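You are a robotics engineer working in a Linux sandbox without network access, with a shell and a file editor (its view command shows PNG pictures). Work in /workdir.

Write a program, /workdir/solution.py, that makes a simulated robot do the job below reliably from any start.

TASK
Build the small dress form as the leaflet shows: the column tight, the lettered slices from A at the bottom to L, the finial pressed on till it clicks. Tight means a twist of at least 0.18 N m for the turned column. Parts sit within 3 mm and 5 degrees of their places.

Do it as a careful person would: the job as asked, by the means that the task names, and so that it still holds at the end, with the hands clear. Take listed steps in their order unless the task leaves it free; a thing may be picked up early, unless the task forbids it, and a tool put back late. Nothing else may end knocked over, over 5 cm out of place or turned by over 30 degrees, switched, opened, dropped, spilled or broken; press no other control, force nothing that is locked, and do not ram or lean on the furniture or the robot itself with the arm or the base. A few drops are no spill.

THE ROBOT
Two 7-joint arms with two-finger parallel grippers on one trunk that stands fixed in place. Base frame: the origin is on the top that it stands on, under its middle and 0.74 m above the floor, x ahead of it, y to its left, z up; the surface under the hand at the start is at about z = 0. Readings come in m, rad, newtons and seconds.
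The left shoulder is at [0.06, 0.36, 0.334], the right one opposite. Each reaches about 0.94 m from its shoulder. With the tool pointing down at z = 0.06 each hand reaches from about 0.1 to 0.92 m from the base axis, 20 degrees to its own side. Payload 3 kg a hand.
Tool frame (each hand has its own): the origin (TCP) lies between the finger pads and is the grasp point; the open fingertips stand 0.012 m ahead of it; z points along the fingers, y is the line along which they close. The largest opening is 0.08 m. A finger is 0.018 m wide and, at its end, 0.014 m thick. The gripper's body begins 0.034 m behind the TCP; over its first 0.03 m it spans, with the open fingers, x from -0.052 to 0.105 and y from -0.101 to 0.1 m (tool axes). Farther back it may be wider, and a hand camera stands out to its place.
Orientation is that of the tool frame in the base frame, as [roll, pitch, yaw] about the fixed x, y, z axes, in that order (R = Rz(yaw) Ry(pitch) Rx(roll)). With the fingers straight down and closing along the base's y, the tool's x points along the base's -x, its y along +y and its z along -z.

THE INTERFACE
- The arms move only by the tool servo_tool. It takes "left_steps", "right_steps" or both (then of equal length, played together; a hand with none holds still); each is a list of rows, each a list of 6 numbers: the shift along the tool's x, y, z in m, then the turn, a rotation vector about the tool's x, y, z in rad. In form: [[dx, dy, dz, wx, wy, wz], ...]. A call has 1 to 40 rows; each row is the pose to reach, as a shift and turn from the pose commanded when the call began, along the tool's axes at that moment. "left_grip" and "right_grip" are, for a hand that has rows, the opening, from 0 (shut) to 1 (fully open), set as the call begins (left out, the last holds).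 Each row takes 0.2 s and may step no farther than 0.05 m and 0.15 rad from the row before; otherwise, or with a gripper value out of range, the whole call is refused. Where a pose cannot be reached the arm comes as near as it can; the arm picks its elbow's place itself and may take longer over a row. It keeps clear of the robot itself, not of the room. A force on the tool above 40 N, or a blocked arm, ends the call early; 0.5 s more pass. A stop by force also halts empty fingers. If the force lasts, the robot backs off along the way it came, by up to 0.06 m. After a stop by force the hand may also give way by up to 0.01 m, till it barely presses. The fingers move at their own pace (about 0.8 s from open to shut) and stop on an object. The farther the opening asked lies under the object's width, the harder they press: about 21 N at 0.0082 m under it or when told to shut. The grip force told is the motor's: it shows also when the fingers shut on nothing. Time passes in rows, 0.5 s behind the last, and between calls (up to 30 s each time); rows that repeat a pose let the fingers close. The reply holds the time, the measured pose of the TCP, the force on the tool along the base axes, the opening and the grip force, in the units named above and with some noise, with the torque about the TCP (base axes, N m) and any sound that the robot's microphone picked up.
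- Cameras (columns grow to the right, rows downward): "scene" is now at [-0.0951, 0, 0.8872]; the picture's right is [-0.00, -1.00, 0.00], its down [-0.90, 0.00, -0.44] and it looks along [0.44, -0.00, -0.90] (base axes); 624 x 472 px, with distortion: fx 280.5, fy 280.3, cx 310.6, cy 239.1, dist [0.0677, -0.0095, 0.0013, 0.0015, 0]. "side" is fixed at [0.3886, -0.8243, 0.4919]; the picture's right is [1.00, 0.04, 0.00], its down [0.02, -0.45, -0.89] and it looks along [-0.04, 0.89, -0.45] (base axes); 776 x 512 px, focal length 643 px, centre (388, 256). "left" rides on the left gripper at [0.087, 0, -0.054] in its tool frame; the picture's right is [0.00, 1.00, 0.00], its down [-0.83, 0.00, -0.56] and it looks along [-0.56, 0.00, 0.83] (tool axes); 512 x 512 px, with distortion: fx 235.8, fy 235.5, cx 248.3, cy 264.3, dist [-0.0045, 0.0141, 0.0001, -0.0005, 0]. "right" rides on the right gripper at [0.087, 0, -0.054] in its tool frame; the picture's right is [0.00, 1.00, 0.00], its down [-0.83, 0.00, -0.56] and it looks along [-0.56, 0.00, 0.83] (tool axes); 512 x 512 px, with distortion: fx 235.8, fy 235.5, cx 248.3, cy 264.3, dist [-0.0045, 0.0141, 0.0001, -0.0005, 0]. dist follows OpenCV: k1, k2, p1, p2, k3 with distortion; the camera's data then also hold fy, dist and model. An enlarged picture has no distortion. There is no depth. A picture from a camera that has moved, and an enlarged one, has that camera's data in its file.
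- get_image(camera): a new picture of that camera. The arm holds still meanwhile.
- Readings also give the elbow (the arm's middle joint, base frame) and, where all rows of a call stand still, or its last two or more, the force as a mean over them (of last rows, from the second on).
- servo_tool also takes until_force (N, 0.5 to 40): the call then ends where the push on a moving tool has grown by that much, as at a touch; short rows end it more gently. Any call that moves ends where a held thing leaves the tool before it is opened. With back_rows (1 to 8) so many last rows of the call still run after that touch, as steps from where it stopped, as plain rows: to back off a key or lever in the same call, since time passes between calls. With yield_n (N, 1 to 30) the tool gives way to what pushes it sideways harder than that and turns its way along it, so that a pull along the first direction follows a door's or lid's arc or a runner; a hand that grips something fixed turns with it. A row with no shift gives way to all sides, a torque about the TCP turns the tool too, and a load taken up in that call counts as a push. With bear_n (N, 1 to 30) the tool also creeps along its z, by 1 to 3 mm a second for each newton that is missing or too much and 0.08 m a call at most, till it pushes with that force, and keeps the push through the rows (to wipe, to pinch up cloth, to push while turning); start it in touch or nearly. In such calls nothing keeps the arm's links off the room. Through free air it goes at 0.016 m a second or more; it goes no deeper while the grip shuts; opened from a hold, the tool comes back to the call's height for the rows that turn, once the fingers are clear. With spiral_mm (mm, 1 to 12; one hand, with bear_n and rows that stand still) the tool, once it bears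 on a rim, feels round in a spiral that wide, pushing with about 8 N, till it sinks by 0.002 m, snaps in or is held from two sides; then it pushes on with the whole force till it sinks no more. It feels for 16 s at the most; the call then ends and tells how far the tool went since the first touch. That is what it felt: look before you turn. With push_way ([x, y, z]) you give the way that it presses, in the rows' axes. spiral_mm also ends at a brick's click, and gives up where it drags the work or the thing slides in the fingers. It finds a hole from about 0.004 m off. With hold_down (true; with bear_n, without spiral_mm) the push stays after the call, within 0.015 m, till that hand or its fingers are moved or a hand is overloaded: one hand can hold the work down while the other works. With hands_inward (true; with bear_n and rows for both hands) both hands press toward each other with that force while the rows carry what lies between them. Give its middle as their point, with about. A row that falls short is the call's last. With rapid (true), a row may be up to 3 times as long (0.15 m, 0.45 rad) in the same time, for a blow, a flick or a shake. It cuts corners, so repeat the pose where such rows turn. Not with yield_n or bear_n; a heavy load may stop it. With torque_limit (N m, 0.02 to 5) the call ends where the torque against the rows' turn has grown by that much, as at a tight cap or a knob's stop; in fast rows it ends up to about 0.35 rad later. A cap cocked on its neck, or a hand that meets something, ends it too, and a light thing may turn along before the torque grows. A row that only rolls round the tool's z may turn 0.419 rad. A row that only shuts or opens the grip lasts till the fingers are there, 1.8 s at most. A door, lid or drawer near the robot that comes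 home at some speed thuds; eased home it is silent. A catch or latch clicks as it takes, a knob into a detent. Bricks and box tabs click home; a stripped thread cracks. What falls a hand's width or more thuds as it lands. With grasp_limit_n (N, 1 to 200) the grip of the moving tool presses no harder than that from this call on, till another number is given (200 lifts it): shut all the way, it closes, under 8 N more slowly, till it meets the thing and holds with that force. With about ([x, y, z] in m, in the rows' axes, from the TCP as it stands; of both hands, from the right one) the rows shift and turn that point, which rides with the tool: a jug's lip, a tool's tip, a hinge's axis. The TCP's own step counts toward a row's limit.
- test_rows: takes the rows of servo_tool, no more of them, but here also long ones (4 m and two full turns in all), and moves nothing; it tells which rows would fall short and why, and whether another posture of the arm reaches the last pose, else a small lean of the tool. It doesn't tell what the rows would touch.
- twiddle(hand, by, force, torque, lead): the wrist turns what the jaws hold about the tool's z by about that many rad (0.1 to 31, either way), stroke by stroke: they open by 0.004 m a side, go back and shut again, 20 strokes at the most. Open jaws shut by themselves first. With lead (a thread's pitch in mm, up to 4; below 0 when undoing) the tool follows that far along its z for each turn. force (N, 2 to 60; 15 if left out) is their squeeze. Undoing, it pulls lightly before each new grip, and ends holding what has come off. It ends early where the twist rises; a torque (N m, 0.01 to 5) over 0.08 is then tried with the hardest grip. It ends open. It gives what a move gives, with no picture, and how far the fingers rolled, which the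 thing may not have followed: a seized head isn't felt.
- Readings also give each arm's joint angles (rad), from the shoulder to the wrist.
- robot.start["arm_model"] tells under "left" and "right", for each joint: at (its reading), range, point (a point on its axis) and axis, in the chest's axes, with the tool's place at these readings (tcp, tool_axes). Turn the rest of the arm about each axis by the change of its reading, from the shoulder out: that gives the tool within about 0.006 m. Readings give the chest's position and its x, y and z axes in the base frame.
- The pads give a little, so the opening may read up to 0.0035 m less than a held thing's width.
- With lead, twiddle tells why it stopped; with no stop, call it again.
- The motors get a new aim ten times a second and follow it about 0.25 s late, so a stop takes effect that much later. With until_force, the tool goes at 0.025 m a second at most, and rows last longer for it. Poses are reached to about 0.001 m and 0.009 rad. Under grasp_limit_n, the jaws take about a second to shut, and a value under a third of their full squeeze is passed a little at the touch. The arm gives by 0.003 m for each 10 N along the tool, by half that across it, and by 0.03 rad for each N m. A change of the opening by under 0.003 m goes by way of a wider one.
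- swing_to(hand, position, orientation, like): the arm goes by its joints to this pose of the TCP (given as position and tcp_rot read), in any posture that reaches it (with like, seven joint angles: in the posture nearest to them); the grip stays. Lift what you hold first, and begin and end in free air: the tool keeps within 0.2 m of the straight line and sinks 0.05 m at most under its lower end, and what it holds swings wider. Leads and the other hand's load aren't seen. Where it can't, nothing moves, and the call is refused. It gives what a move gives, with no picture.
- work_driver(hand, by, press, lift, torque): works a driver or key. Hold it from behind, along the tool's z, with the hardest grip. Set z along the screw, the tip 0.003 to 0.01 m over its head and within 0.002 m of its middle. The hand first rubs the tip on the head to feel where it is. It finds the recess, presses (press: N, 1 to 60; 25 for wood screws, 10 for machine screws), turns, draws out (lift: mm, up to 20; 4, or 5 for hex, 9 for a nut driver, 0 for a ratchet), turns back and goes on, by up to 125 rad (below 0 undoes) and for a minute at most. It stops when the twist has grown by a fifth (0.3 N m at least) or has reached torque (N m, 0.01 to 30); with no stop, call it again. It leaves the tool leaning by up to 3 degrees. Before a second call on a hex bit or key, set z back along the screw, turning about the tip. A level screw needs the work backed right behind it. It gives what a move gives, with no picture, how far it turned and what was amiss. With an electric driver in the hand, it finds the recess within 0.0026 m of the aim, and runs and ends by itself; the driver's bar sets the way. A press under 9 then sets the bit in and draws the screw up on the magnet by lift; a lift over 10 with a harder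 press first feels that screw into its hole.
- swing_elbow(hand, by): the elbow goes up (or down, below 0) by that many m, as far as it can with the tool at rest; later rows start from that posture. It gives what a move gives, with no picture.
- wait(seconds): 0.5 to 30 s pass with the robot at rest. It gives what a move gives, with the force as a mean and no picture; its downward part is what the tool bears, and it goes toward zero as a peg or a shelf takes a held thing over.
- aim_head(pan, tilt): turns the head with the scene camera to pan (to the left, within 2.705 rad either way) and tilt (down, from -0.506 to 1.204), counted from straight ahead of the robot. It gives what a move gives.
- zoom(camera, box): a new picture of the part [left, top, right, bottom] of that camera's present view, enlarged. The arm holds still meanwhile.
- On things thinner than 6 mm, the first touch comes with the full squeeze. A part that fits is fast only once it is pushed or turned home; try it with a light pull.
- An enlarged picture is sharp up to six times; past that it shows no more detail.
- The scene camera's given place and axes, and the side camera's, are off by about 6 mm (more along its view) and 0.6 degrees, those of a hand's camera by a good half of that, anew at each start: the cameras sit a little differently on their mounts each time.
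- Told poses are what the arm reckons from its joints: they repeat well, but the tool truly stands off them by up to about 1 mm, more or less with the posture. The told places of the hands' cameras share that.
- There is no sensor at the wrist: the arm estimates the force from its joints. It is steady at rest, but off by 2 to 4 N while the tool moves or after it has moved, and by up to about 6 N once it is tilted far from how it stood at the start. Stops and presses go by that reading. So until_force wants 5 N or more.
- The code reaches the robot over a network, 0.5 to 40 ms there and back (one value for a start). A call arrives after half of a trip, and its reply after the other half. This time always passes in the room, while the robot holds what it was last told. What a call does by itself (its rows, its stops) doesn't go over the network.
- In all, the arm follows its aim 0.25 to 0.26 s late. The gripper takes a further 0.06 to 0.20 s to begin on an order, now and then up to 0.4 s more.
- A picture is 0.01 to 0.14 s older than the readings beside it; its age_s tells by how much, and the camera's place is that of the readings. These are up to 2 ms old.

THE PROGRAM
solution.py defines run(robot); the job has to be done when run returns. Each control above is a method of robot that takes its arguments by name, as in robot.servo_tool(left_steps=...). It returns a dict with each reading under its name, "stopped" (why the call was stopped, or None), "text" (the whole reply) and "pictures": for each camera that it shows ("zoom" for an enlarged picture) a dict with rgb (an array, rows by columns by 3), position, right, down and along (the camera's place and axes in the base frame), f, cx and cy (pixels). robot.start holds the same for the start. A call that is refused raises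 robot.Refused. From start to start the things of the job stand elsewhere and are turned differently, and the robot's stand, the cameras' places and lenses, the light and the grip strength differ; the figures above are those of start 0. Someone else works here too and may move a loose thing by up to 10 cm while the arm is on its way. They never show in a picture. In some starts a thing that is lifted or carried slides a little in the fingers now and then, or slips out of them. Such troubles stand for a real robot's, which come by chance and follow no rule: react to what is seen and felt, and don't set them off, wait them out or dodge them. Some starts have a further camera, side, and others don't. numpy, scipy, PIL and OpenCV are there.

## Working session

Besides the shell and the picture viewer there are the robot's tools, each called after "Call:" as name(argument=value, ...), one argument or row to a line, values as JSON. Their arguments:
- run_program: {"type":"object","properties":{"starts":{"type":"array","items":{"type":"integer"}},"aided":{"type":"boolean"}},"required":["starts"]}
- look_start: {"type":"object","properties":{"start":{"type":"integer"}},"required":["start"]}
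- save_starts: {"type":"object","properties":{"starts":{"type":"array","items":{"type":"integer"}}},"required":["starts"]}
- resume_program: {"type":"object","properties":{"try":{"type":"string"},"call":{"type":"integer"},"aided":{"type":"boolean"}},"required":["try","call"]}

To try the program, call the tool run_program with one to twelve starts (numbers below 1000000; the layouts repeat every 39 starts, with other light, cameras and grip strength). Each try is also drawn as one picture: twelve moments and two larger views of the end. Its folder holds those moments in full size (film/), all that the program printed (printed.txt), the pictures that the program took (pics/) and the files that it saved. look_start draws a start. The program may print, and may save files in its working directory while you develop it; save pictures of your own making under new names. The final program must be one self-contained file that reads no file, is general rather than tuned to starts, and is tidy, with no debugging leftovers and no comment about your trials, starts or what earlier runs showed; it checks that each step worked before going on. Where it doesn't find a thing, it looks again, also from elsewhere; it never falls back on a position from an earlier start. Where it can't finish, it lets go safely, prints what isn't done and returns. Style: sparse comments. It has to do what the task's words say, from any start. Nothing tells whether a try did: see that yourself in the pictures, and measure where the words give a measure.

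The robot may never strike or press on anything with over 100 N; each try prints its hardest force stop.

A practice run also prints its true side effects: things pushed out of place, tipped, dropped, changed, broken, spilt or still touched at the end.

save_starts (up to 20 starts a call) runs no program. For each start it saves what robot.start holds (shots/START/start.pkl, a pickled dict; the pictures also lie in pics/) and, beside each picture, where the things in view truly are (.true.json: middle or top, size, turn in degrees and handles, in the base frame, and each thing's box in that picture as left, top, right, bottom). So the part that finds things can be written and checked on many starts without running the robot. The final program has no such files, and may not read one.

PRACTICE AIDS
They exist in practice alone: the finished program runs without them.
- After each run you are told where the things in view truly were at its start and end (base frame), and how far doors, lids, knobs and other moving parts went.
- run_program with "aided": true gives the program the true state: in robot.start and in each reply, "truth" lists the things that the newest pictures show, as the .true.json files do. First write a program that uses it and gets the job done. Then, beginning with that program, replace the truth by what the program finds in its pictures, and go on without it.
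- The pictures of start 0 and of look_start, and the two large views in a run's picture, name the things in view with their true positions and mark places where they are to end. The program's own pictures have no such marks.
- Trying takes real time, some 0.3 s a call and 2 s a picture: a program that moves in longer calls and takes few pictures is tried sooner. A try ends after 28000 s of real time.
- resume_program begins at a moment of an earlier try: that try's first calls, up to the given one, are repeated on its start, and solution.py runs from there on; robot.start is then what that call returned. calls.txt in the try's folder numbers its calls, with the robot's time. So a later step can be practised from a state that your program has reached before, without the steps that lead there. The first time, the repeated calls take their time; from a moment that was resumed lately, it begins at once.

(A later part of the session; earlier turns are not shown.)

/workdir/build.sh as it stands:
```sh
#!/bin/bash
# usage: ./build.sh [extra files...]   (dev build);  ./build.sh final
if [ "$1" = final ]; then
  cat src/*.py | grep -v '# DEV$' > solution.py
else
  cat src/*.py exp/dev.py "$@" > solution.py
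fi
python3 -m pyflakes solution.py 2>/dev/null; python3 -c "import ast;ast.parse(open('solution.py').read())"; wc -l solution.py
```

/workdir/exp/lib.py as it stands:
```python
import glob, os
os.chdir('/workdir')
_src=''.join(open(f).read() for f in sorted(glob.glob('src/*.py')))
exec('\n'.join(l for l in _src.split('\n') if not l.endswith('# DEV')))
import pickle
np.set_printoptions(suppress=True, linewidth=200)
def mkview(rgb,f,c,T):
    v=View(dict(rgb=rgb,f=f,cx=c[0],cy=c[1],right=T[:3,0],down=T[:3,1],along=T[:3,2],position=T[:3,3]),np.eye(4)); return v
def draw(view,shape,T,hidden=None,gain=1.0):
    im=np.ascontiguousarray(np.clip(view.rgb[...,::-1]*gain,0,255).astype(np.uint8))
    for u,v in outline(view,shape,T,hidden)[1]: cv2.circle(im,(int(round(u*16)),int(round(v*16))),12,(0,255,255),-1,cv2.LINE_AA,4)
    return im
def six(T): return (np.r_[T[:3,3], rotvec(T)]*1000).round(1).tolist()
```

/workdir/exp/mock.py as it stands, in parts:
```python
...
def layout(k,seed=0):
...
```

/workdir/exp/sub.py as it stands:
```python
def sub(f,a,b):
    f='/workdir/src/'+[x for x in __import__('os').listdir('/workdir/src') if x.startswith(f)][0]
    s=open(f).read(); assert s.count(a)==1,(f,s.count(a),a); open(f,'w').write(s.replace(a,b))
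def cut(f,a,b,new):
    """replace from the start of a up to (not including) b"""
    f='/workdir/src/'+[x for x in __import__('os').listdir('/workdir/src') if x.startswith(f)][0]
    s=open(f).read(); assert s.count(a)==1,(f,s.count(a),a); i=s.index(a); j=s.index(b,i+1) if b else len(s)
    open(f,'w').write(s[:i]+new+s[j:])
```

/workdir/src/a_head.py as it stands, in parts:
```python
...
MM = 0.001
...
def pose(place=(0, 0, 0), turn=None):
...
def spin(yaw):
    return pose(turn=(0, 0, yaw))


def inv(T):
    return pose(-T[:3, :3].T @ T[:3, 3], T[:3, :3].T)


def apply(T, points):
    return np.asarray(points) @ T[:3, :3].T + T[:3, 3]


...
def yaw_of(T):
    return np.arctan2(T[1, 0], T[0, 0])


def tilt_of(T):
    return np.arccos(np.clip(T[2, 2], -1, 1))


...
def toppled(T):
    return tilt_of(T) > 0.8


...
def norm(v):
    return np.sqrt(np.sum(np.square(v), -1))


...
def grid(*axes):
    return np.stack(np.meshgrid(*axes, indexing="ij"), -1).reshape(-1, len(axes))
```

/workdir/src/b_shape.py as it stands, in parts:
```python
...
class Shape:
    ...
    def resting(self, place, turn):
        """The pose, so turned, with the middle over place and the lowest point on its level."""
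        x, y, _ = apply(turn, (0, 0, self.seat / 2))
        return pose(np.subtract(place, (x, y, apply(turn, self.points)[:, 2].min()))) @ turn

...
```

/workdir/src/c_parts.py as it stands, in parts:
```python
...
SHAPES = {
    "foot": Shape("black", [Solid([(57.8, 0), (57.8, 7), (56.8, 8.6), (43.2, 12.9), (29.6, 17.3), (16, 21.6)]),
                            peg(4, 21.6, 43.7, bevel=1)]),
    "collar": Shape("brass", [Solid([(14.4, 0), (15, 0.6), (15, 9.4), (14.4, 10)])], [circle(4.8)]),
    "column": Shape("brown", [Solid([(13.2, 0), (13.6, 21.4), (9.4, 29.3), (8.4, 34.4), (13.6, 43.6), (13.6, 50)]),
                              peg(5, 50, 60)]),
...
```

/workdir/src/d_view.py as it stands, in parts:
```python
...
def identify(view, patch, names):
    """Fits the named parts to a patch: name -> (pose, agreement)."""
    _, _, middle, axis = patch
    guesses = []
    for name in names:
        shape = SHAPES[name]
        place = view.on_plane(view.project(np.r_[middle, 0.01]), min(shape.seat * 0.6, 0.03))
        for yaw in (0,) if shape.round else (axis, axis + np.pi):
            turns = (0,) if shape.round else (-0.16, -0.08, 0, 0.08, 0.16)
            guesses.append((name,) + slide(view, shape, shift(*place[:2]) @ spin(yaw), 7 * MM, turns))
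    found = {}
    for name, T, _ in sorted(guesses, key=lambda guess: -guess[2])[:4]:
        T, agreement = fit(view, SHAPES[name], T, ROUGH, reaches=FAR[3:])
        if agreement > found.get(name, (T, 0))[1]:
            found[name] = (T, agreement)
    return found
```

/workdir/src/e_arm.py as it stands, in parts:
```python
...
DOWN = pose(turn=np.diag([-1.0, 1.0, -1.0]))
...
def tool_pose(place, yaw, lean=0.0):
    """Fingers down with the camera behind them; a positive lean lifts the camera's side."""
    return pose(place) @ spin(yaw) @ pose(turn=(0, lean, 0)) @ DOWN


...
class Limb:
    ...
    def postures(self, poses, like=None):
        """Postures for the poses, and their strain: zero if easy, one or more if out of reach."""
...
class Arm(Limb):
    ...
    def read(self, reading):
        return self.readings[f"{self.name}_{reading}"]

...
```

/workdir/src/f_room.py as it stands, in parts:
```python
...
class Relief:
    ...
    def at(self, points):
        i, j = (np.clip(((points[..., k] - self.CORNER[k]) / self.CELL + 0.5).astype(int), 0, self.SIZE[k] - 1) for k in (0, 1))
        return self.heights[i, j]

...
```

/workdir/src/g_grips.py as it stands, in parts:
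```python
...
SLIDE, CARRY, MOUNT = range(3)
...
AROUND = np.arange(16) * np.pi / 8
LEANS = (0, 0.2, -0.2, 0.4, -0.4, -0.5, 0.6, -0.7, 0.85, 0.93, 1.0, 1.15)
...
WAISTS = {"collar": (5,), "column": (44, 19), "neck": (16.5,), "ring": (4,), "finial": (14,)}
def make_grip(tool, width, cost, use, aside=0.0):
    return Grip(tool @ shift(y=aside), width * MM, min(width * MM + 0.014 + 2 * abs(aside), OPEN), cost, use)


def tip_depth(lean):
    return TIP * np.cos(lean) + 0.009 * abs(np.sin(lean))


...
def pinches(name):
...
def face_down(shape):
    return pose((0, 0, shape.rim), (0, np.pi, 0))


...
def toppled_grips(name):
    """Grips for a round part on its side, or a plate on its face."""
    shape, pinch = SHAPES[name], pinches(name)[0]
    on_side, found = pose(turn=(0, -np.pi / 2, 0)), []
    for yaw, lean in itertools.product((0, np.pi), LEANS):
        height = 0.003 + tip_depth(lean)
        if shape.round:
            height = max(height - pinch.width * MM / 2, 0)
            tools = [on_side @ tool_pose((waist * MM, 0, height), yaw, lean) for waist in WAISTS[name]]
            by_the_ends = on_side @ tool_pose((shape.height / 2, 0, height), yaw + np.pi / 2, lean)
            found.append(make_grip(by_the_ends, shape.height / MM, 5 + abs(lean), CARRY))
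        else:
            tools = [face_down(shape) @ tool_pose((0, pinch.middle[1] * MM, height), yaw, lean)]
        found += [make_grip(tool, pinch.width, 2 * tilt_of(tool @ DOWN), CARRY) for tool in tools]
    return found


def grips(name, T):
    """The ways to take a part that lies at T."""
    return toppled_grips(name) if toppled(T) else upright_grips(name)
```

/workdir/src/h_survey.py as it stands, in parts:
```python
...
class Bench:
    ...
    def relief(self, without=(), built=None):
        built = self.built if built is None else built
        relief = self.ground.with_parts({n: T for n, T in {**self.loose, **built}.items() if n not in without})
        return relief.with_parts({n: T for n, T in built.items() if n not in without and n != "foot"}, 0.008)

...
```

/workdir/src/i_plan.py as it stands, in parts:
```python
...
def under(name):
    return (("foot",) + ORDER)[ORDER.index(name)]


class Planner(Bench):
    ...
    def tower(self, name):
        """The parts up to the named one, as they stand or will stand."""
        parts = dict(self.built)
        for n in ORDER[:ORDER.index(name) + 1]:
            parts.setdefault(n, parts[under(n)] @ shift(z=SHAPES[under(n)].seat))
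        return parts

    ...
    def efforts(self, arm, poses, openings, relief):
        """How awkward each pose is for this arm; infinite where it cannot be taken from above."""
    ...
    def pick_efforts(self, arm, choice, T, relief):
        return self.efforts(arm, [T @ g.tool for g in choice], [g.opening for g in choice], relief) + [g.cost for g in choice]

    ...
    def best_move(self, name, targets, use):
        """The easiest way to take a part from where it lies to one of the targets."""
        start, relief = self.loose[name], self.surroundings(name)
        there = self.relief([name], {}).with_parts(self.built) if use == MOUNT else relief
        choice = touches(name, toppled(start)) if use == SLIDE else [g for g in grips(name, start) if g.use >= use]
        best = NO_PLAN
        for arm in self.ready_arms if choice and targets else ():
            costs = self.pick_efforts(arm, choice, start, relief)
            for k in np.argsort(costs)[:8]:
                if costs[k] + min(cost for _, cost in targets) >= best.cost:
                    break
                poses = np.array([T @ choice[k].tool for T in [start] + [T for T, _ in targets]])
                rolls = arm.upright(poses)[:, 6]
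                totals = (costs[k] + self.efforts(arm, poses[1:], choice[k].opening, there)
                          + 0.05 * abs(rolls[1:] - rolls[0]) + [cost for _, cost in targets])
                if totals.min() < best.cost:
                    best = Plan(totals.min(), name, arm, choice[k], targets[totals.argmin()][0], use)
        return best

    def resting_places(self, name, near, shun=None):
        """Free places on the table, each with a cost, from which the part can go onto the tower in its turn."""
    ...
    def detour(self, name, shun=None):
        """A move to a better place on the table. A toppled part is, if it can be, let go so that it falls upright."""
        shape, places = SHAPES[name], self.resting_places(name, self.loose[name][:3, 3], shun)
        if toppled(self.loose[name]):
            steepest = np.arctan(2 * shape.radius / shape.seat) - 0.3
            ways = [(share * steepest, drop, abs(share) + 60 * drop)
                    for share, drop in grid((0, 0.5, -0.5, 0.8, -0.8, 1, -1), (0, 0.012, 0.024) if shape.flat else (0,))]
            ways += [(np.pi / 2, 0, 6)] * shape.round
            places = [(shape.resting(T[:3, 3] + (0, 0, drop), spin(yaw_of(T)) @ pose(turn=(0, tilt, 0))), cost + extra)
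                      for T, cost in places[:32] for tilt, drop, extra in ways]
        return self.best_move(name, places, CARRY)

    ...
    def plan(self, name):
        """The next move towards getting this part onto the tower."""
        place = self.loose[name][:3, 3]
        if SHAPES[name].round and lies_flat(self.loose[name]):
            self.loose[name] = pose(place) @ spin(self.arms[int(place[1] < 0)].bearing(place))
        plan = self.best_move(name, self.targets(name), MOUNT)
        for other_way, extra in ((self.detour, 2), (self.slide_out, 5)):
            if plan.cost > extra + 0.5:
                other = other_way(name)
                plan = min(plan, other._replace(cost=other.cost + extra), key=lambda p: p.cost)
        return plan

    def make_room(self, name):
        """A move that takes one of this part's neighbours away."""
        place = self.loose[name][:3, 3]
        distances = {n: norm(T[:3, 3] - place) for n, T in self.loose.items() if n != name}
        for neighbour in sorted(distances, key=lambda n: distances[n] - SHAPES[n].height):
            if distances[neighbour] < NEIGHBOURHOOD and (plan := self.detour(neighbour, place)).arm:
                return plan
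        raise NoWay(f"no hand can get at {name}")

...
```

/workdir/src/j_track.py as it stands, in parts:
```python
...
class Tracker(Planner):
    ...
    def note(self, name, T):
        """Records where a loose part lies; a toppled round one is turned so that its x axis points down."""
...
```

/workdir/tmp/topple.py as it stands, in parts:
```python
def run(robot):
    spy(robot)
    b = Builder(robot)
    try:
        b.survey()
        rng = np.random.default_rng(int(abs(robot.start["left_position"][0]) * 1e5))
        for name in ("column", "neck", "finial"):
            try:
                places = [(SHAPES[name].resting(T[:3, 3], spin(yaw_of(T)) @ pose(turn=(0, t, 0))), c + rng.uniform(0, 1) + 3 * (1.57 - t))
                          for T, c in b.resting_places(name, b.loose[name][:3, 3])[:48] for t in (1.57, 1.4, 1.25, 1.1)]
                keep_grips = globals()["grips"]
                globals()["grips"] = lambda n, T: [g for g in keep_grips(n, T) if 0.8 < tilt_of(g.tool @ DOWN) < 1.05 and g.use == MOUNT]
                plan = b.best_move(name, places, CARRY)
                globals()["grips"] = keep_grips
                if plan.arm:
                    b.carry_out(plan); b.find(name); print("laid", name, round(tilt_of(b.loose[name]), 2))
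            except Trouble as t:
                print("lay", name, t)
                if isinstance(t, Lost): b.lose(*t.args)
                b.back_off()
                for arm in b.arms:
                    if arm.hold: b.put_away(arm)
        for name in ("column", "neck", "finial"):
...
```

```bash
cd /workdir && python3 - <<'E'
s=open('tmp/topple.py').read()
a=s.index("                places = [(SHAPES"); b=s.index("                if plan.arm:")
s=s[:a]+"                plan = lay_plan(b, name, rng)\n"+s[b:]
s='''def lay_plan(b, name, rng):
    places = [(SHAPES[name].resting(T[:3, 3], spin(yaw_of(T)) @ pose(turn=(0, t, 0)) @ spin(y)), c + rng.uniform(0, 0.5) + 5 * (1.57 - t))
              for T, c in b.resting_places(name, b.loose[name][:3, 3])[:16] for t in (1.45, 1.3, 1.15) for y in AROUND[::2]]
    keep_grips = globals()["grips"]
    globals()["grips"] = lambda n, T: [g for g in keep_grips(n, T) if 0.8 < tilt_of(g.tool @ DOWN) < 1.05 and g.use == MOUNT]
    plan = b.best_move(name, places, CARRY)
    globals()["grips"] = keep_grips
    return plan
'''+s
open('tmp/topple.py','w').write(s)
E
cat > exp/lay.py <<'E'
exec(open('/workdir/exp/mock.py').read().split("if __name__")[0])
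exec(open('/workdir/tmp/topple.py').read())
for k in (23,24,26):
    b=layout(k)[0]
    for n in ('column','neck','finial'):
        p=lay_plan(b,n,np.random.default_rng(0))
        if not p.arm: print(k,n,'none'); continue
        T=SHAPES[n].resting(p.target[:3,3]*(1,1,0),spin(np.arctan2(p.target[1,2],p.target[0,2]))@pose(turn=(0,np.pi/2,0)))
        b.note(n,T); q=b.plan(n)
        print(k,n,round(p.cost,1),round(tilt_of(p.target),2),'up:',q.arm and (round(q.cost,1),q.grip.width,q.grip.tool[:3,3].round(3),round(tilt_of(b.loose[n]@q.grip.tool@DOWN),2),round(tilt_of(q.target),2)))
E
OMP_NUM_THREADS=1 python3 exp/lay.py | sed 's/np.float64//g'
```

```text
23 column 3.2 1.45 up: ((14.9), (0.06), array([-0.004,  0.   ,  0.03 ]), (0.6), (1.57))
23 neck 2.9 1.45 up: ((4.4), 0.024800000000000003, array([-0.005,  0.   ,  0.016]), (0.85), (0.33))
23 finial none
24 column 2.6 1.45 up: ((4.5), 0.0272, array([-0.004,  0.   ,  0.019]), (0.85), (0.16))
24 neck 7.7 1.15 up: ((6.2), 0.024800000000000003, array([-0.005,  0.   ,  0.016]), (0.4), (0.52))
24 finial none
26 column 2.9 1.45 up: ((4.9), 0.0272, array([-0.004,  0.   ,  0.044]), (0.4), (0.0))
26 neck 3.1 1.45 up: ((4.3), 0.024800000000000003, array([-0.005,  0.   ,  0.016]), (0.85), (0.33))
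26 finial none
```

```bash
cd /workdir && sed -i 's/resting(T\[:3, 3\], spin(yaw_of(T)) @ pose(turn=(0, t, 0)) @ spin(y))/resting(T[:3, 3] + (0, 0, 0.004 * (name == "finial")), spin(yaw_of(T)) @ pose(turn=(0, t, 0)) @ spin(y))/; s/(1.45, 1.3, 1.15)/(1.45, 1.3, 1.15, 1.0)/' tmp/topple.py && cat > exp/conv.py <<'E'
import sys; sys.path.insert(0,'/workdir/exp')
from mock import *
np.set_printoptions(legacy='1.25')
def case(seed):
    rng=np.random.default_rng(seed); k=[0,2,5,8,9,11,12,13,17,23,24,26][seed%12]
    b=copy.copy(L(k)); b.loose=dict(b.loose); b.failed=[]
    name=['column','neck','finial','D','column'][seed%5]
    b.built=b.tower(under(name)); home=b.loose[name][:3,3]
    b.loose={n:T for n,T in b.loose.items() if n not in b.built}
    sh=SHAPES[name]; f=b.built['foot'][:3,3]
    while True:
        p=(home+rng.random()*(f-home)+rng.normal(0,0.06,3))*(1,1,0)
        T=sh.resting(p,spin(rng.uniform(0,7))@pose(turn=((0,np.pi/2,0) if sh.round else (2.9,0,0))))
        if b.relief([name]).at(apply(T,sh.points)).max()==0 and p[0]>0.06: break
    b.note(name,T); out=f"{seed} L{k} {name} {p[:2].round(2)} r{norm(p-f):.2f}:"
    for i in range(5):
        plan=b.plan(name)
        if not plan.arm:
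            try: plan=b.make_room(name)
            except NoWay: return False,i,out+' none'
            b.loose[plan.name]=plan.target; out+=' room'; continue
        t=tilt_of(plan.target); out+=f" [{plan.arm.name[0]} {plan.cost:.1f} w{plan.grip.width*1000:.0f} t{t:.2f}]"
        if t<1.5: return True,i,out
        b.note(name,plan.target)
    return False,i,out
L=functools.lru_cache(None)(lambda k: layout(k)[0])
if __name__=='__main__':
    with Pool(2) as p: res=p.map(case,range(int(sys.argv[1]),int(sys.argv[2])),6)
    print(sum(r[0] for r in res),'of',len(res), Counter(r[1] for r in res if r[0]))
    for r in res:
        if not r[0]: print(r[2])
E
OMP_NUM_THREADS=1 python3 exp/lay.py | sed 's/np.float64//g' | grep finial; time OMP_NUM_THREADS=1 python3 exp/conv.py 0 100
```

```text
23 finial none
24 finial none
26 finial 9.5 1.0 up: ((6.0), 0.017, array([-0.009,  0.   ,  0.014]), (0.5), (0.36))
73 of 100 Counter({0: 55, 1: 15, 2: 2, 3: 1})
3 L8 D [0.18 0.18] r0.30: [r 5.8 w0 t2.90] room room none
6 L12 neck [ 0.52 -0.07] r0.14: none
8 L17 D [ 0.28 -0.18] r0.23: [r 7.1 w0 t2.90] room room room none
13 L2 D [0.47 0.13] r0.11: [r 7.5 w0 t2.90] [r 7.4 w0 t2.90] room [l 7.1 w0 t2.90] [r 6.8 w0 t2.90]
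18 L12 D [ 0.44 -0.18] r0.10: [r 6.0 w0 t2.90] [l 6.2 w0 t2.90] room room room
21 L23 neck [ 0.41 -0.13] r0.08: none
23 L26 D [ 0.36 -0.13] r0.12: [l 5.6 w0 t2.90] [l 5.8 w0 t2.90] room room room
27 L8 finial [ 0.45 -0.07] r0.08: none
28 L9 D [ 0.34 -0.13] r0.17: [l 5.9 w0 t2.90] room none
33 L23 D [ 0.47 -0.16] r0.13: [l 7.1 w0 t2.90] none
38 L5 D [ 0.27 -0.2 ] r0.18: [l 6.7 w0 t2.90] room [l 6.5 w0 t2.90] room none
39 L8 column [ 0.32 -0.13] r0.10: room room none
43 L13 D [ 0.43 -0.15] r0.11: [l 5.7 w0 t2.90] room [l 6.5 w0 t2.90] [l 6.8 w0 t2.90] room
48 L0 D [ 0.37 -0.21] r0.24: [l 6.8 w0 t2.90] room room room none
53 L11 D [ 0.35 -0.12] r0.10: [r 6.2 w0 t2.90] [l 6.0 w0 t2.90] room room room
58 L24 D [ 0.3  -0.08] r0.14: [l 5.4 w0 t2.90] [l 6.6 w0 t2.90] room room none
63 L8 D [0.39 0.13] r0.18: [r 6.9 w0 t2.90] room room [r 6.5 w0 t2.90] room
68 L17 D [ 0.41 -0.03] r0.09: [l 6.8 w0 t2.90] [l 5.5 w0 t2.90] [l 6.8 w0 t2.90] room none
73 L2 D [0.39 0.05] r0.09: [r 6.4 w0 t2.90] [r 6.4 w0 t2.90] room [r 6.7 w0 t2.90] room
78 L12 D [ 0.4  -0.21] r0.12: [l 5.6 w0 t2.90] room room room none
83 L26 D [ 0.37 -0.14] r0.12: [l 5.4 w0 t2.90] [l 5.9 w0 t2.90] room room room
87 L8 finial [ 0.41 -0.12] r0.08: none
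88 L9 D [ 0.31 -0.14] r0.19: [l 6.1 w0 t2.90] room none
93 L23 D [ 0.41 -0.16] r0.11: [r 7.3 w0 t2.90] [l 6.6 w0 t2.90] room room [l 7.0 w0 t2.90]
96 L0 neck [0.5  0.07] r0.12: none
97 L2 finial [ 0.47 -0.01] r0.18: [r 13.1 w22 t1.57] [r 11.2 w17 t1.57] [r 11.2 w17 t1.57] [r 11.2 w17 t1.57] [l 11.1 w17 t1.57]
98 L5 D [ 0.38 -0.16] r0.12: [l 5.7 w0 t2.90] [r 6.7 w0 t2.90] room [r 7.0 w0 t2.90] room
real	2m42.404s
user	5m5.944s
sys	0m3.750s
```

```bash
cd /workdir && cat > exp/flip.py <<'E'
import sys; sys.path.insert(0,'/workdir/exp')
from mock import *
np.set_printoptions(legacy='1.25')
b=layout(8)[0]; name=sys.argv[1]; sh=SHAPES[name]
b.built=b.tower(under(name)); b.loose={n:T for n,T in b.loose.items() if n not in b.built}
b.note(name,sh.resting((0.28,0.18,0),spin(1.0)@pose(turn=(2.9,0,0))))
T=b.loose[name]; gs=grips(name,T); rel=b.relief([name])
places=b.resting_places(name,T[:3,3]); print(len(places), {tuple(P[:2,3].round(2)) for P,_ in places[:32]})
st=np.arctan(2*sh.radius/sh.seat)-0.3
for arm in b.arms:
    c=b.pick_efforts(arm,gs,T,rel)
    for k in np.argsort(c)[:6]:
        if not np.isfinite(c[k]): continue
        g=gs[k]; line=f"{arm.name} c{c[k]:.1f} lean {np.arcsin((T@g.tool)[2,0]):.2f} x {g.tool[0,3]:.3f}"
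        for drop in (0,0.012,0.024,0.036,0.05):
            P=np.array([sh.resting(Q[:3,3]+(0,0,drop),spin(yaw_of(Q))@pose(turn=(0,s*st,0)))@g.tool for Q,_ in places for s in (1,-1)])
            e=b.efforts(arm,P,g.opening,rel); q,s=arm.postures(P)
            line+=f" | {(s<1).sum()} {np.isfinite(e).sum()} {np.isfinite(e[:64]).sum()}"
        print(line)
E
OMP_NUM_THREADS=1 python3 exp/flip.py D; OMP_NUM_THREADS=1 python3 exp/flip.py F
```

```text
160 {(0.22, 0.19), (0.28, 0.28), (0.27, 0.18), (0.42, 0.12), (0.22, 0.25), (0.27, 0.22), (0.36, 0.1), (0.22, -0.03), (0.51, 0.28), (0.19, -0.11), (0.18, 0.16), (0.19, 0.03)}
170 {(0.22, 0.22), (0.42, 0.24), (0.25, 0.27), (0.34, 0.12), (0.42, 0.3), (0.28, 0.18), (0.18, 0.18), (0.24, 0.18), (0.21, 0.01), (0.28, 0.22)}
left c7.7 lean 0.82 x 0.000 | 124 0 0 | 140 0 0 | 150 0 0 | 150 0 0 | 149 0 0
left c8.0 lean 0.58 x 0.000 | 152 0 0 | 153 0 0 | 155 0 0 | 157 0 0 | 155 0 0
left c9.1 lean 0.58 x 0.000 | 151 0 0 | 153 0 0 | 155 0 0 | 156 0 0 | 155 0 0
left c9.1 lean -0.39 x 0.000 | 153 0 0 | 158 0 0 | 160 0 0 | 163 0 0 | 164 7 2
left c9.4 lean -0.48 x 0.000 | 151 0 0 | 152 0 0 | 155 0 0 | 155 7 2 | 157 25 8
left c10.1 lean 0.39 x 0.000 | 155 0 0 | 162 0 0 | 164 0 0 | 166 0 0 | 164 0 0
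right c5.1 lean 0.82 x 0.000 | 53 0 0 | 59 0 0 | 63 0 0 | 63 0 0 | 65 0 0
right c5.1 lean 0.58 x 0.000 | 63 0 0 | 62 0 0 | 62 0 0 | 61 0 0 | 63 0 0
right c5.3 lean -0.48 x 0.000 | 64 0 0 | 67 0 0 | 72 0 0 | 73 1 0 | 75 12 2
right c5.5 lean -0.39 x 0.000 | 66 0 0 | 67 0 0 | 66 0 0 | 65 0 0 | 69 1 0
right c5.5 lean 0.39 x 0.000 | 63 0 0 | 64 0 0 | 63 0 0 | 62 0 0 | 63 0 0
right c6.0 lean 0.19 x 0.000 | 53 0 0 | 55 0 0 | 56 0 0 | 59 0 0 | 59 0 0
```

```bash
cd /workdir && python3 - <<'E'
exec(open('/workdir/exp/sub.py').read())
cut('g','''    """Grips for a round part on its side, or a plate on its face."""
''','''def grips(name, T):''','''    """Grips for a round part on its side, or a plate on its face. The more one leans, the farther it can turn the part."""
    shape, pinch = SHAPES[name], pinches(name)[0]
    on_side, found = pose(turn=(0, -np.pi / 2, 0)), []
    for yaw, lean in itertools.product((0, np.pi), LEANS):
        height, cost = 0.003 + tip_depth(lean), 4 - 3 * abs(lean - 0.18)
        if shape.round:
            height = max(height - pinch.width * MM / 2, 0)
            found += [make_grip(on_side @ tool_pose((waist * MM, 0, height), yaw, lean), pinch.width, cost, CARRY)
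                      for waist in WAISTS[name]]
            by_the_ends = on_side @ tool_pose((shape.height / 2, 0, height), yaw + np.pi / 2, lean)
            found.append(make_grip(by_the_ends, shape.height / MM, 5 + abs(lean), CARRY))
        else:
            near_end = 0.55 * shape.radius * np.cos(yaw) * np.sign(lean)
            found += [make_grip(face_down(shape) @ tool_pose((near_end, pinch.middle[1] * MM, height + up), yaw, lean),
                                pinch.width - 1, cost + 200 * up, CARRY) for up in (0, 0.004)]
    return found


''')
cut('i','''            ways = [(share * steepest''','''        return self.best_move(name, places, CARRY)''','''            shares, drops = (((0, 0.5, -0.5, 1, -1), (0, 0.005)) if shape.round else ((1, -1), np.linspace(0, 0.048, 5)))
            ways = [(share * steepest, drop, abs(share) + 100 * drop) for share, drop in grid(shares, drops)]
            if shun is not None:
                ways.append((np.pi / 2 if shape.round else np.pi, 0, 7))
            places = [(shape.resting(T[:3, 3] + (0, 0, drop), spin(yaw_of(T)) @ pose(turn=(0, tilt, 0))), cost + extra)
                      for T, cost in places[:150] for tilt, drop, extra in ways]
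''')
sub('i','''        """A move that takes one of this part's neighbours away."""''','''        """A move that takes this part, or one of its neighbours, well away from where it lies."""''')
sub('i',''' for n, T in self.loose.items() if n != name}
        for neighbour''',''' for n, T in self.loose.items()}
        for neighbour''')
sub('i','np.argsort(costs)[:8]','np.argsort(costs)[:12]')
s=open('exp/conv.py').read()
s=s.replace("            b.loose[plan.name]=plan.target; out+=' room'; continue\n","            if plan.name!=name: b.loose[plan.name]=plan.target; out+=' room'; continue\n")
s=s.replace("['column','neck','finial','D','column'][seed%5]","['column','neck','finial','D','F'][seed%5]")
s=s.replace("t{t:.2f}]","t{t:.2f} d{apply(plan.target,sh.points)[:,2].min()*1000:.0f}]").replace("if not r[0]: print","if not r[0] or os.environ.get('V'): print")
open('exp/conv.py','w').write(s)
E
time V=1 OMP_NUM_THREADS=1 python3 exp/conv.py 0 50
```

```text
47 of 50 Counter({0: 19, 1: 14, 2: 10, 4: 3, 3: 1})
0 L0 column [ 0.23 -0.03] r0.17: [l 6.7 w27 t0.20 d0]
1 L2 neck [0.33 0.33] r0.20: [l 10.0 w25 t1.57 d0] [l 6.7 w25 t0.65 d0]
2 L5 finial [ 0.4  -0.37] r0.32: [r 9.2 w17 t0.36 d0]
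3 L8 D [0.18 0.18] r0.30: [r 5.8 w0 t2.90 d0] [r 7.7 w48 t1.10 d12]
4 L9 F [0.47 0.03] r0.11: [r 7.4 w0 t2.90 d0] [r 6.9 w0 t2.90 d0] [r 11.1 w38 t3.14 d0] [l 5.9 w0 t3.14 d0] [r 7.9 w38 t1.06 d24]
5 L11 column [ 0.23 -0.05] r0.11: [r 7.0 w27 t0.20 d0]
6 L12 neck [ 0.52 -0.07] r0.14: none
7 L13 finial [ 0.44 -0.17] r0.14: [l 9.4 w17 t1.57 d0] [l 7.1 w17 t0.36 d0]
8 L17 D [ 0.28 -0.18] r0.23: [r 7.1 w0 t2.90 d0] [r 7.8 w48 t1.10 d12]
9 L23 F [ 0.49 -0.37] r0.33: [r 7.1 w0 t2.90 d0] [l 11.3 w38 t3.14 d0] [l 8.4 w38 t1.06 d24]
10 L24 column [ 0.25 -0.08] r0.12: [r 4.4 w27 t0.00 d0]
11 L26 neck [0.39 0.35] r0.37: [r 11.7 w25 t1.57 d0] [r 6.0 w25 t0.65 d0]
12 L0 finial [ 0.48 -0.16] r0.21: [r 7.6 w17 t0.36 d0]
13 L2 D [0.47 0.13] r0.11: [r 7.5 w0 t2.90 d0] [r 7.4 w0 t2.90 d0] [r 11.5 w48 t3.14 d0] [l 5.8 w0 t3.14 d0] [r 7.7 w48 t1.10 d12]
14 L5 F [ 0.34 -0.19] r0.15: [l 5.7 w0 t2.90 d0] [l 6.9 w0 t2.90 d0] [l 10.0 w38 t1.06 d24]
15 L8 column [ 0.26 -0.01] r0.12: [r 5.0 w27 t0.00 d0]
16 L9 neck [0.3  0.15] r0.12: [r 9.5 w25 t1.57 d0] [l 6.4 w25 t0.33 d0]
17 L11 finial [ 0.39 -0.11] r0.10: [l 9.8 w17 t1.57 d0] [r 6.3 w17 t0.18 d0]
18 L12 D [ 0.44 -0.18] r0.10: [r 6.0 w0 t2.90 d0] [l 6.2 w0 t2.90 d0] [r 8.3 w48 t1.10 d12]
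19 L13 F [ 0.43 -0.15] r0.11: [r 5.9 w0 t2.90 d0] [r 6.1 w0 t2.90 d0] [r 9.8 w38 t1.06 d36]
20 L17 column [ 0.09 -0.1 ] r0.28: [l 10.3 w27 t1.57 d0] [l 9.3 w27 t1.57 d0] [l 5.9 w27 t0.10 d0]
21 L23 neck [ 0.41 -0.13] r0.08: none
22 L24 finial [ 0.36 -0.21] r0.28: [l 6.2 w17 t0.36 d0]
23 L26 D [ 0.36 -0.13] r0.12: [l 5.6 w0 t2.90 d0] [l 5.8 w0 t2.90 d0] [l 9.8 w48 t1.10 d12]
24 L0 F [ 0.53 -0.23] r0.30: [l 5.6 w0 t2.90 d0] [l 6.2 w0 t2.90 d0] [l 9.5 w38 t1.06 d24]
25 L2 column [0.21 0.07] r0.17: [l 6.6 w27 t0.20 d0]
26 L5 neck [0.11 0.19] r0.36: [l 5.2 w25 t0.33 d0]
27 L8 finial [ 0.45 -0.07] r0.08: none
28 L9 D [ 0.34 -0.13] r0.17: [l 5.9 w0 t2.90 d0] [r 8.0 w48 t1.10 d12]
29 L11 F [ 0.45 -0.31] r0.31: [r 6.9 w0 t2.90 d0] [l 10.6 w38 t3.14 d0] [l 9.1 w38 t1.06 d24]
30 L12 column [ 0.32 -0.02] r0.10: [l 11.9 w27 t1.57 d0] [l 4.7 w27 t0.00 d0]
31 L13 neck [0.24 0.01] r0.15: [r 5.1 w25 t0.33 d0]
32 L17 finial [ 0.3  -0.27] r0.31: [l 6.2 w17 t0.36 d0]
33 L23 D [ 0.47 -0.16] r0.13: [l 7.1 w0 t2.90 d0] [l 11.9 w48 t3.14 d0] [r 5.9 w0 t3.14 d0] [r 6.9 w0 t3.14 d0] [l 7.1 w48 t1.10 d12]
34 L24 F [ 0.41 -0.11] r0.24: [l 6.8 w0 t2.90 d0] [r 8.0 w38 t1.06 d24]
35 L26 column [0.15 0.09] r0.24: [r 4.8 w27 t0.00 d0]
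36 L0 neck [0.44 0.29] r0.26: [r 5.5 w25 t0.33 d0]
37 L2 finial [ 0.37 -0.06] r0.19: [l 6.7 w17 t0.36 d0]
38 L5 D [ 0.27 -0.2 ] r0.18: [l 6.7 w0 t2.90 d0] [l 9.5 w48 t1.10 d12]
39 L8 F [ 0.45 -0.19] r0.16: [l 6.7 w0 t2.90 d0] [l 6.7 w0 t2.90 d0] [r 11.1 w38 t1.06 d24]
40 L9 column [ 0.26 -0.01] r0.11: [l 4.7 w27 t0.00 d0]
41 L11 neck [0.38 0.09] r0.12: [r 9.6 w25 t1.57 d0] [r 6.1 w25 t0.65 d0]
42 L12 finial [ 0.49 -0.26] r0.20: [r 8.0 w17 t0.36 d0]
43 L13 D [ 0.43 -0.15] r0.11: [l 5.7 w0 t2.90 d0] [l 12.6 w48 t1.10 d36]
44 L17 F [ 0.52 -0.22] r0.31: [r 5.7 w0 t2.90 d0] [r 6.4 w0 t2.90 d0] [r 8.7 w38 t1.06 d24]
45 L23 column [ 0.25 -0.07] r0.13: [r 7.0 w27 t0.20 d0]
46 L24 neck [0.3  0.06] r0.08: [r 6.0 w25 t0.33 d0]
47 L26 finial [ 0.37 -0.24] r0.22: [r 4.8 w17 t0.18 d0]
48 L0 D [ 0.37 -0.21] r0.24: [l 6.8 w0 t2.90 d0] [r 8.6 w48 t1.10 d12]
49 L2 F [0.37 0.25] r0.12: [r 5.7 w0 t2.90 d0] [r 5.7 w0 t2.90 d0] room [l 8.6 w38 t1.06 d24]
real	7m23.969s
user	13m19.671s
sys	1m10.414s
```

```bash
cd /workdir && python3 - <<'E'
exec(open('/workdir/exp/sub.py').read())
sub('i','''((self.detour, 2), (self.slide_out, 5)):''','''((self.detour, 2), (self.slide_out, 15 if toppled(self.loose[name]) else 5)):''')
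s=open('tmp/topple.py').read()
s='''def lay_plan(b, name, rng):
    sh = SHAPES[name]; rest = b.resting_places(name, b.loose[name][:3, 3]); keep_grips = globals()["grips"]
    if sh.round:
        places = [(sh.resting(T[:3, 3] + (0, 0, 0.004 * (name == "finial")), spin(yaw_of(T)) @ pose(turn=(0, t, 0)) @ spin(y)), c + rng.uniform(0, 0.5) + 5 * (1.57 - t))
                  for T, c in rest[:24] for t in (1.45, 1.3, 1.15, 1.0) for y in AROUND]
        globals()["grips"] = lambda n, T: [g for g in keep_grips(n, T) if 0.55 < tilt_of(g.tool @ DOWN) < 1.05 and g.opening < 0.05]
    else:
        places = [(sh.resting(T[:3, 3] + (0, 0, d), spin(yaw_of(T)) @ pose(turn=(0, t, 0))), c + 100 * d) for T, c in rest for t in (1.95, -1.95) for d in (0, 0.012, 0.024)]
        globals()["grips"] = lambda n, T: [g._replace(tool=inv(face_down(sh)) @ g.tool) for g in toppled_grips(n)]
    plan = b.best_move(name, places, CARRY)
    globals()["grips"] = keep_grips
    return plan
'''+s[s.index('def run'):]
s=s.replace('''        for name in ("column", "neck", "finial"):
            try:''','''        names = ["column", "neck", "finial"]
        for n in "DAHIK":
            if lay_plan(b, n, rng).arm: names.append(n); break
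        for name in names[::-1]:
            try:''').replace('for name in ("column", "neck", "finial"):','for name in names:')
open('tmp/topple.py','w').write(s)
s=open('exp/lay.py').read()
s=s[:s.index("    for n in")]+'''    for n in ('column','neck','finial','D','A','H'):
        p=lay_plan(b,n,np.random.default_rng(0)); print(k,n,p.arm and (round(p.cost,1),round(tilt_of(p.target),2)),end='; ')
    print()
'''
open('exp/lay.py','w').write(s)
E
./build.sh tmp/topple.py; time OMP_NUM_THREADS=1 python3 exp/lay.py | sed 's/np.float64//g'
```

```text
2080 solution.py
23 column ((2.5), (1.45)); 23 neck ((2.9), (1.45)); 23 finial None; 23 D ((4.7), (1.95)); 23 A ((3.8), (1.95)); 23 H None; 
24 column ((2.5), (1.45)); 24 neck ((5.9), (1.15)); 24 finial ((5.7), (1.15)); 24 D ((5.4), (1.95)); 24 A ((3.8), (1.95)); 24 H ((5.1), (1.95)); 
26 column ((2.4), (1.45)); 26 neck ((3.0), (1.45)); 26 finial ((6.0), (1.15)); 26 D ((3.8), (1.95)); 26 A ((3.6), (1.95)); 26 H ((5.1), (1.95)); 
real	2m3.450s
user	1m53.485s
sys	0m9.070s
```

Call:
run_program(
  starts=[23,24,26,29,32],
)

```text
start 23: the program ran to its end; ended at 470 s after 302 calls; force stops 0; side effects: none; picture: runs/025_start23/film.png
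truly, at the start (base frame, m): form foot middle [0.377, -0.063, 0.022], turned -90.0 degrees; column collar middle [0.263, -0.04, 0.005], turned 162.0 degrees; hip plate middle [0.482, -0.015, 0.011], turned -88.0 degrees; form slice middle [0.384, 0.089, 0.01], turned 115.0 degrees; form slice middle [0.281, -0.403, 0.01], turned -74.0 degrees; form slice middle [0.147, 0.234, 0.01], turned 118.0 degrees; form slice middle [0.331, -0.211, 0.01], turned 107.0 degrees; form slice middle [0.484, 0.194, 0.01], turned 20.0 degrees; form slice middle [0.517, -0.359, 0.01], turned 170.0 degrees; form slice middle [0.476, 0.079, 0.01], turned -89.0 degrees; form slice middle [0.236, -0.269, 0.01], turned -61.0 degrees; form slice middle [0.346, 0.231, 0.01], turned 120.0 degrees; form slice middle [0.386, -0.345, 0.01], turned 73.0 degrees; form slice middle [0.165, 0.0, 0.01], turned 171.0 degrees; form slice middle [0.443, -0.224, 0.011], turned -10.0 degrees; form neck middle [0.139, 0.105, 0.019], turned 57.0 degrees
truly, at the end (base frame, m): form foot middle [0.377, -0.063, 0.022], turned -90.0 degrees; column collar middle [0.263, -0.04, 0.005], turned 162.0 degrees; hip plate middle [0.482, -0.015, 0.011], turned -88.0 degrees; form slice middle [0.435, 0.274, 0.01], turned 45.0 degrees; form slice middle [0.281, -0.403, 0.01], turned -74.0 degrees; form slice middle [0.147, 0.234, 0.01], turned 118.0 degrees; form slice middle [0.291, 0.15, 0.01], turned -60.0 degrees; form slice middle [0.484, 0.194, 0.01], turned 20.0 degrees; form slice middle [0.517, -0.359, 0.01], turned 170.0 degrees; form slice middle [0.476, 0.079, 0.01], turned -89.0 degrees; form slice middle [0.236, -0.269, 0.01], turned -61.0 degrees; form slice middle [0.346, 0.231, 0.01], turned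 120.0 degrees; form slice middle [0.386, -0.345, 0.01], turned 73.0 degrees; form slice middle [0.165, 0.0, 0.01], turned 171.0 degrees; form slice middle [0.443, -0.224, 0.011], turned -10.0 degrees; form neck middle [0.196, 0.093, 0.019], turned 60.0 degrees
laid D 3.07
laid finial 0.98
laid neck 1.66
laid column 1.57
stood column 1
stood neck 2
T: finial lies otherwise than thought
stood finial 3
T: the fingers did not close on D
T: D has moved or fallen
T: the fingers did not close on D

start 24: the program ran to its end; ended at 317 s after 198 calls; force stops 0; side effects: none; picture: runs/025_start24/film.png
truly, at the start (base frame, m): form foot middle [0.22, 0.037, 0.022], turned -173.0 degrees; column collar middle [0.501, -0.02, 0.005], turned -115.0 degrees; hip plate middle [0.409, 0.064, 0.011], turned -34.0 degrees; form slice middle [0.396, 0.191, 0.01], turned 147.0 degrees; form slice middle [0.17, -0.189, 0.01], turned -163.0 degrees; form slice middle [0.233, 0.397, 0.01], turned -87.0 degrees; form slice middle [0.433, -0.117, 0.01], turned -97.0 degrees; form slice middle [0.455, 0.336, 0.01], turned -98.0 degrees; form slice middle [0.485, -0.261, 0.01], turned 30.0 degrees; form slice middle [0.491, 0.186, 0.01], turned -96.0 degrees; form slice middle [0.156, -0.085, 0.01], turned -86.0 degrees; form slice middle [0.347, 0.337, 0.01], turned -27.0 degrees; form slice middle [0.339, -0.235, 0.01], turned -107.0 degrees; form slice middle [0.271, 0.189, 0.01], turned 48.0 degrees; form slice middle [0.502, -0.104, 0.011], turned 106.0 degrees; form neck middle [0.312, 0.435, 0.019], turned 86.0 degrees
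truly, at the end (base frame, m): form foot middle [0.22, 0.037, 0.022], turned -173.0 degrees; column collar middle [0.501, -0.02, 0.005], turned -115.0 degrees; hip plate middle [0.409, 0.064, 0.011], turned -34.0 degrees; form slice middle [0.396, 0.191, 0.01], turned 147.0 degrees; form slice middle [0.17, -0.189, 0.01], turned -163.0 degrees; form slice middle [0.233, 0.397, 0.01], turned -87.0 degrees; form slice middle [0.413, -0.066, 0.01], turned -22.0 degrees; form slice middle [0.455, 0.336, 0.01], turned -98.0 degrees; form slice middle [0.485, -0.261, 0.01], turned 30.0 degrees; form slice middle [0.491, 0.186, 0.01], turned -96.0 degrees; form slice middle [0.156, -0.085, 0.01], turned -86.0 degrees; form slice middle [0.347, 0.337, 0.01], turned -27.0 degrees; form slice middle [0.339, -0.235, 0.01], turned -107.0 degrees; form slice middle [0.271, 0.189, 0.01], turned 48.0 degrees; form slice middle [0.502, -0.104, 0.011], turned 106.0 degrees; form neck middle [0.408, 0.298, 0.019], turned 134.0 degrees
lay D the fingers did not close on D
laid finial 0.94
laid neck 1.61
lay column something is in the way under column
stood column 0
stood neck 3
T: something is in the way under finial
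T: finial lies otherwise than thought
stood finial 5
stood D 0

start 26: the program ran to its end; ended at 453 s after 293 calls; force stops 0; side effects: none; picture: runs/025_start26/film.png
truly, at the start (base frame, m): form foot middle [0.369, -0.017, 0.022], turned -83.0 degrees; column collar middle [0.259, 0.072, 0.005], turned -85.0 degrees; hip plate middle [0.484, -0.017, 0.011], turned 86.0 degrees; form slice middle [0.352, 0.103, 0.01], turned 12.0 degrees; form slice middle [0.255, -0.376, 0.01], turned -58.0 degrees; form slice middle [0.108, 0.193, 0.01], turned -119.0 degrees; form slice middle [0.409, -0.187, 0.01], turned -126.0 degrees; form slice middle [0.425, 0.212, 0.01], turned 145.0 degrees; form slice middle [0.471, -0.316, 0.01], turned 110.0 degrees; form slice middle [0.49, 0.099, 0.01], turned -80.0 degrees; form slice middle [0.282, -0.2, 0.01], turned -93.0 degrees; form slice middle [0.22, 0.226, 0.01], turned 140.0 degrees; form slice middle [0.363, -0.35, 0.01], turned -169.0 degrees; form slice middle [0.187, 0.008, 0.01], turned 86.0 degrees; form slice middle [0.498, -0.144, 0.011], turned 100.0 degrees; form neck middle [0.302, 0.32, 0.019], turned 71.0 degrees
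truly, at the end (base frame, m): form foot middle [0.369, -0.017, 0.022], turned -83.0 degrees; column collar middle [0.259, 0.072, 0.005], turned -85.0 degrees; hip plate middle [0.484, -0.017, 0.011], turned 86.0 degrees; form slice middle [0.352, 0.103, 0.01], turned 12.0 degrees; form slice middle [0.255, -0.376, 0.01], turned -58.0 degrees; form slice middle [0.108, 0.193, 0.01], turned -119.0 degrees; form slice middle [0.275, 0.413, 0.01], turned 134.0 degrees; form slice middle [0.425, 0.212, 0.01], turned 145.0 degrees; form slice middle [0.471, -0.316, 0.01], turned 110.0 degrees; form slice middle [0.49, 0.099, 0.01], turned -80.0 degrees; form slice middle [0.282, -0.2, 0.01], turned -93.0 degrees; form slice middle [0.22, 0.226, 0.01], turned 140.0 degrees; form slice middle [0.363, -0.35, 0.01], turned -169.0 degrees; form slice middle [0.187, 0.008, 0.01], turned 86.0 degrees; form slice middle [0.498, -0.144, 0.011], turned 100.0 degrees; form neck middle [0.289, 0.212, 0.019], turned -165.0 degrees
laid D 0.11
laid finial 1.49
laid neck 1.67
laid column 1.56
stood column 1
T: neck lies otherwise than thought
T: neck lies otherwise than thought
stood neck 4
stood finial 2
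T: D lies otherwise than thought
T: the fingers did not close on D
T: D lies otherwise than thought
T: D lies otherwise than thought
T: the fingers did not close on D
T: D has moved or fallen

start 29: the program crashed; ended at 47 s after 48 calls; force stops 0; side effects: none; picture: runs/025_start29/film.png
truly, at the start (base frame, m): form foot middle [0.368, -0.069, 0.022], turned -71.0 degrees; column collar middle [0.192, -0.049, 0.005], turned 39.0 degrees; hip plate middle [0.487, -0.042, 0.011], turned -96.0 degrees; form slice middle [0.348, 0.078, 0.01], turned -57.0 degrees; form slice middle [0.261, -0.401, 0.01], turned 42.0 degrees; form slice middle [0.171, 0.228, 0.01], turned -128.0 degrees; form slice middle [0.417, -0.205, 0.01], turned -100.0 degrees; form slice middle [0.577, 0.21, 0.01], turned -1.0 degrees; form slice middle [0.454, -0.345, 0.01], turned -16.0 degrees; form slice middle [0.445, 0.066, 0.01], turned -177.0 degrees; form slice middle [0.287, -0.265, 0.01], turned -81.0 degrees; form slice middle [0.417, 0.231, 0.01], turned -25.0 degrees; form slice middle [0.375, -0.323, 0.01], turned -87.0 degrees; form slice middle [0.206, 0.031, 0.01], turned 17.0 degrees; form slice middle [0.485, -0.167, 0.011], turned -101.0 degrees; form neck middle [0.293, 0.244, 0.019], turned -52.0 degrees
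truly, at the end (base frame, m): form foot middle [0.368, -0.069, 0.022], turned -71.0 degrees; column collar middle [0.192, -0.049, 0.005], turned 39.0 degrees; hip plate middle [0.487, -0.042, 0.011], turned -96.0 degrees; form slice middle [0.348, 0.078, 0.01], turned -57.0 degrees; form slice middle [0.261, -0.401, 0.01], turned 42.0 degrees; form slice middle [0.171, 0.228, 0.01], turned -128.0 degrees; form slice middle [0.349, -0.192, 0.01], turned -104.0 degrees; form slice middle [0.577, 0.21, 0.01], turned -1.0 degrees; form slice middle [0.454, -0.345, 0.01], turned -16.0 degrees; form slice middle [0.445, 0.066, 0.01], turned -177.0 degrees; form slice middle [0.287, -0.265, 0.01], turned -81.0 degrees; form slice middle [0.417, 0.231, 0.01], turned -25.0 degrees; form slice middle [0.375, -0.323, 0.01], turned -87.0 degrees; form slice middle [0.206, 0.031, 0.01], turned 17.0 degrees; form slice middle [0.485, -0.167, 0.011], turned -101.0 degrees; form neck middle [0.293, 0.244, 0.019], turned -52.0 degrees
Traceback (most recent call last):
  File "solution.py", line 2056, in run
    if lay_plan(b, n, rng).arm: names.append(n); break
       ~~~~~~~~^^^^^^^^^^^
  File "solution.py", line 2037, in lay_plan
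    sh = SHAPES[name]; rest = b.resting_places(name, b.loose[name][:3, 3]); keep_grips = globals()["grips"]
                                                     ~~~~~~~^^^^^^
KeyError: 'D'

start 32: the program ran to its end; ended at 360 s after 231 calls; force stops 0; side effects: none; picture: runs/025_start32/film.png
truly, at the start (base frame, m): form foot middle [0.38, -0.029, 0.022], turned -81.0 degrees; column collar middle [0.095, -0.155, 0.005], turned -7.0 degrees; hip plate middle [0.494, -0.01, 0.011], turned -94.0 degrees; form slice middle [0.465, 0.095, 0.01], turned -170.0 degrees; form slice middle [0.261, -0.259, 0.01], turned 10.0 degrees; form slice middle [0.08, 0.141, 0.01], turned -179.0 degrees; form slice middle [0.399, -0.183, 0.01], turned 69.0 degrees; form slice middle [0.37, 0.299, 0.01], turned 163.0 degrees; form slice middle [0.534, -0.312, 0.01], turned 122.0 degrees; form slice middle [0.477, 0.197, 0.01], turned -68.0 degrees; form slice middle [0.299, -0.155, 0.01], turned -6.0 degrees; form slice middle [0.337, 0.192, 0.01], turned 132.0 degrees; form slice middle [0.386, -0.288, 0.01], turned 89.0 degrees; form slice middle [0.212, 0.099, 0.01], turned 140.0 degrees; form slice middle [0.493, -0.17, 0.011], turned 39.0 degrees; form neck middle [0.284, 0.384, 0.019], turned 83.0 degrees
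truly, at the end (base frame, m): form foot middle [0.38, -0.029, 0.022], turned -81.0 degrees; column collar middle [0.095, -0.155, 0.005], turned -7.0 degrees; hip plate middle [0.494, -0.01, 0.011], turned -94.0 degrees; form slice middle [0.465, 0.095, 0.01], turned -170.0 degrees; form slice middle [0.261, -0.259, 0.01], turned 10.0 degrees; form slice middle [0.08, 0.141, 0.01], turned -179.0 degrees; form slice middle [0.384, -0.213, 0.01], turned 73.0 degrees; form slice middle [0.37, 0.299, 0.01], turned 163.0 degrees; form slice middle [0.534, -0.312, 0.01], turned 122.0 degrees; form slice middle [0.477, 0.197, 0.01], turned -68.0 degrees; form slice middle [0.299, -0.155, 0.01], turned -6.0 degrees; form slice middle [0.337, 0.192, 0.01], turned 132.0 degrees; form slice middle [0.386, -0.298, 0.01], turned 93.0 degrees; form slice middle [0.212, 0.099, 0.01], turned 140.0 degrees; form slice middle [0.493, -0.17, 0.011], turned 39.0 degrees; form neck middle [0.227, 0.202, 0.019], turned -179.0 degrees
lay D the fingers did not close on D
laid finial 1.06
laid neck 1.67
laid column 1.58
stood column 2
T: something is in the way under neck
stood neck 4
T: finial lies otherwise than thought
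T: something is in the way of the fingers at finial
stood finial 4
stood D 0
```

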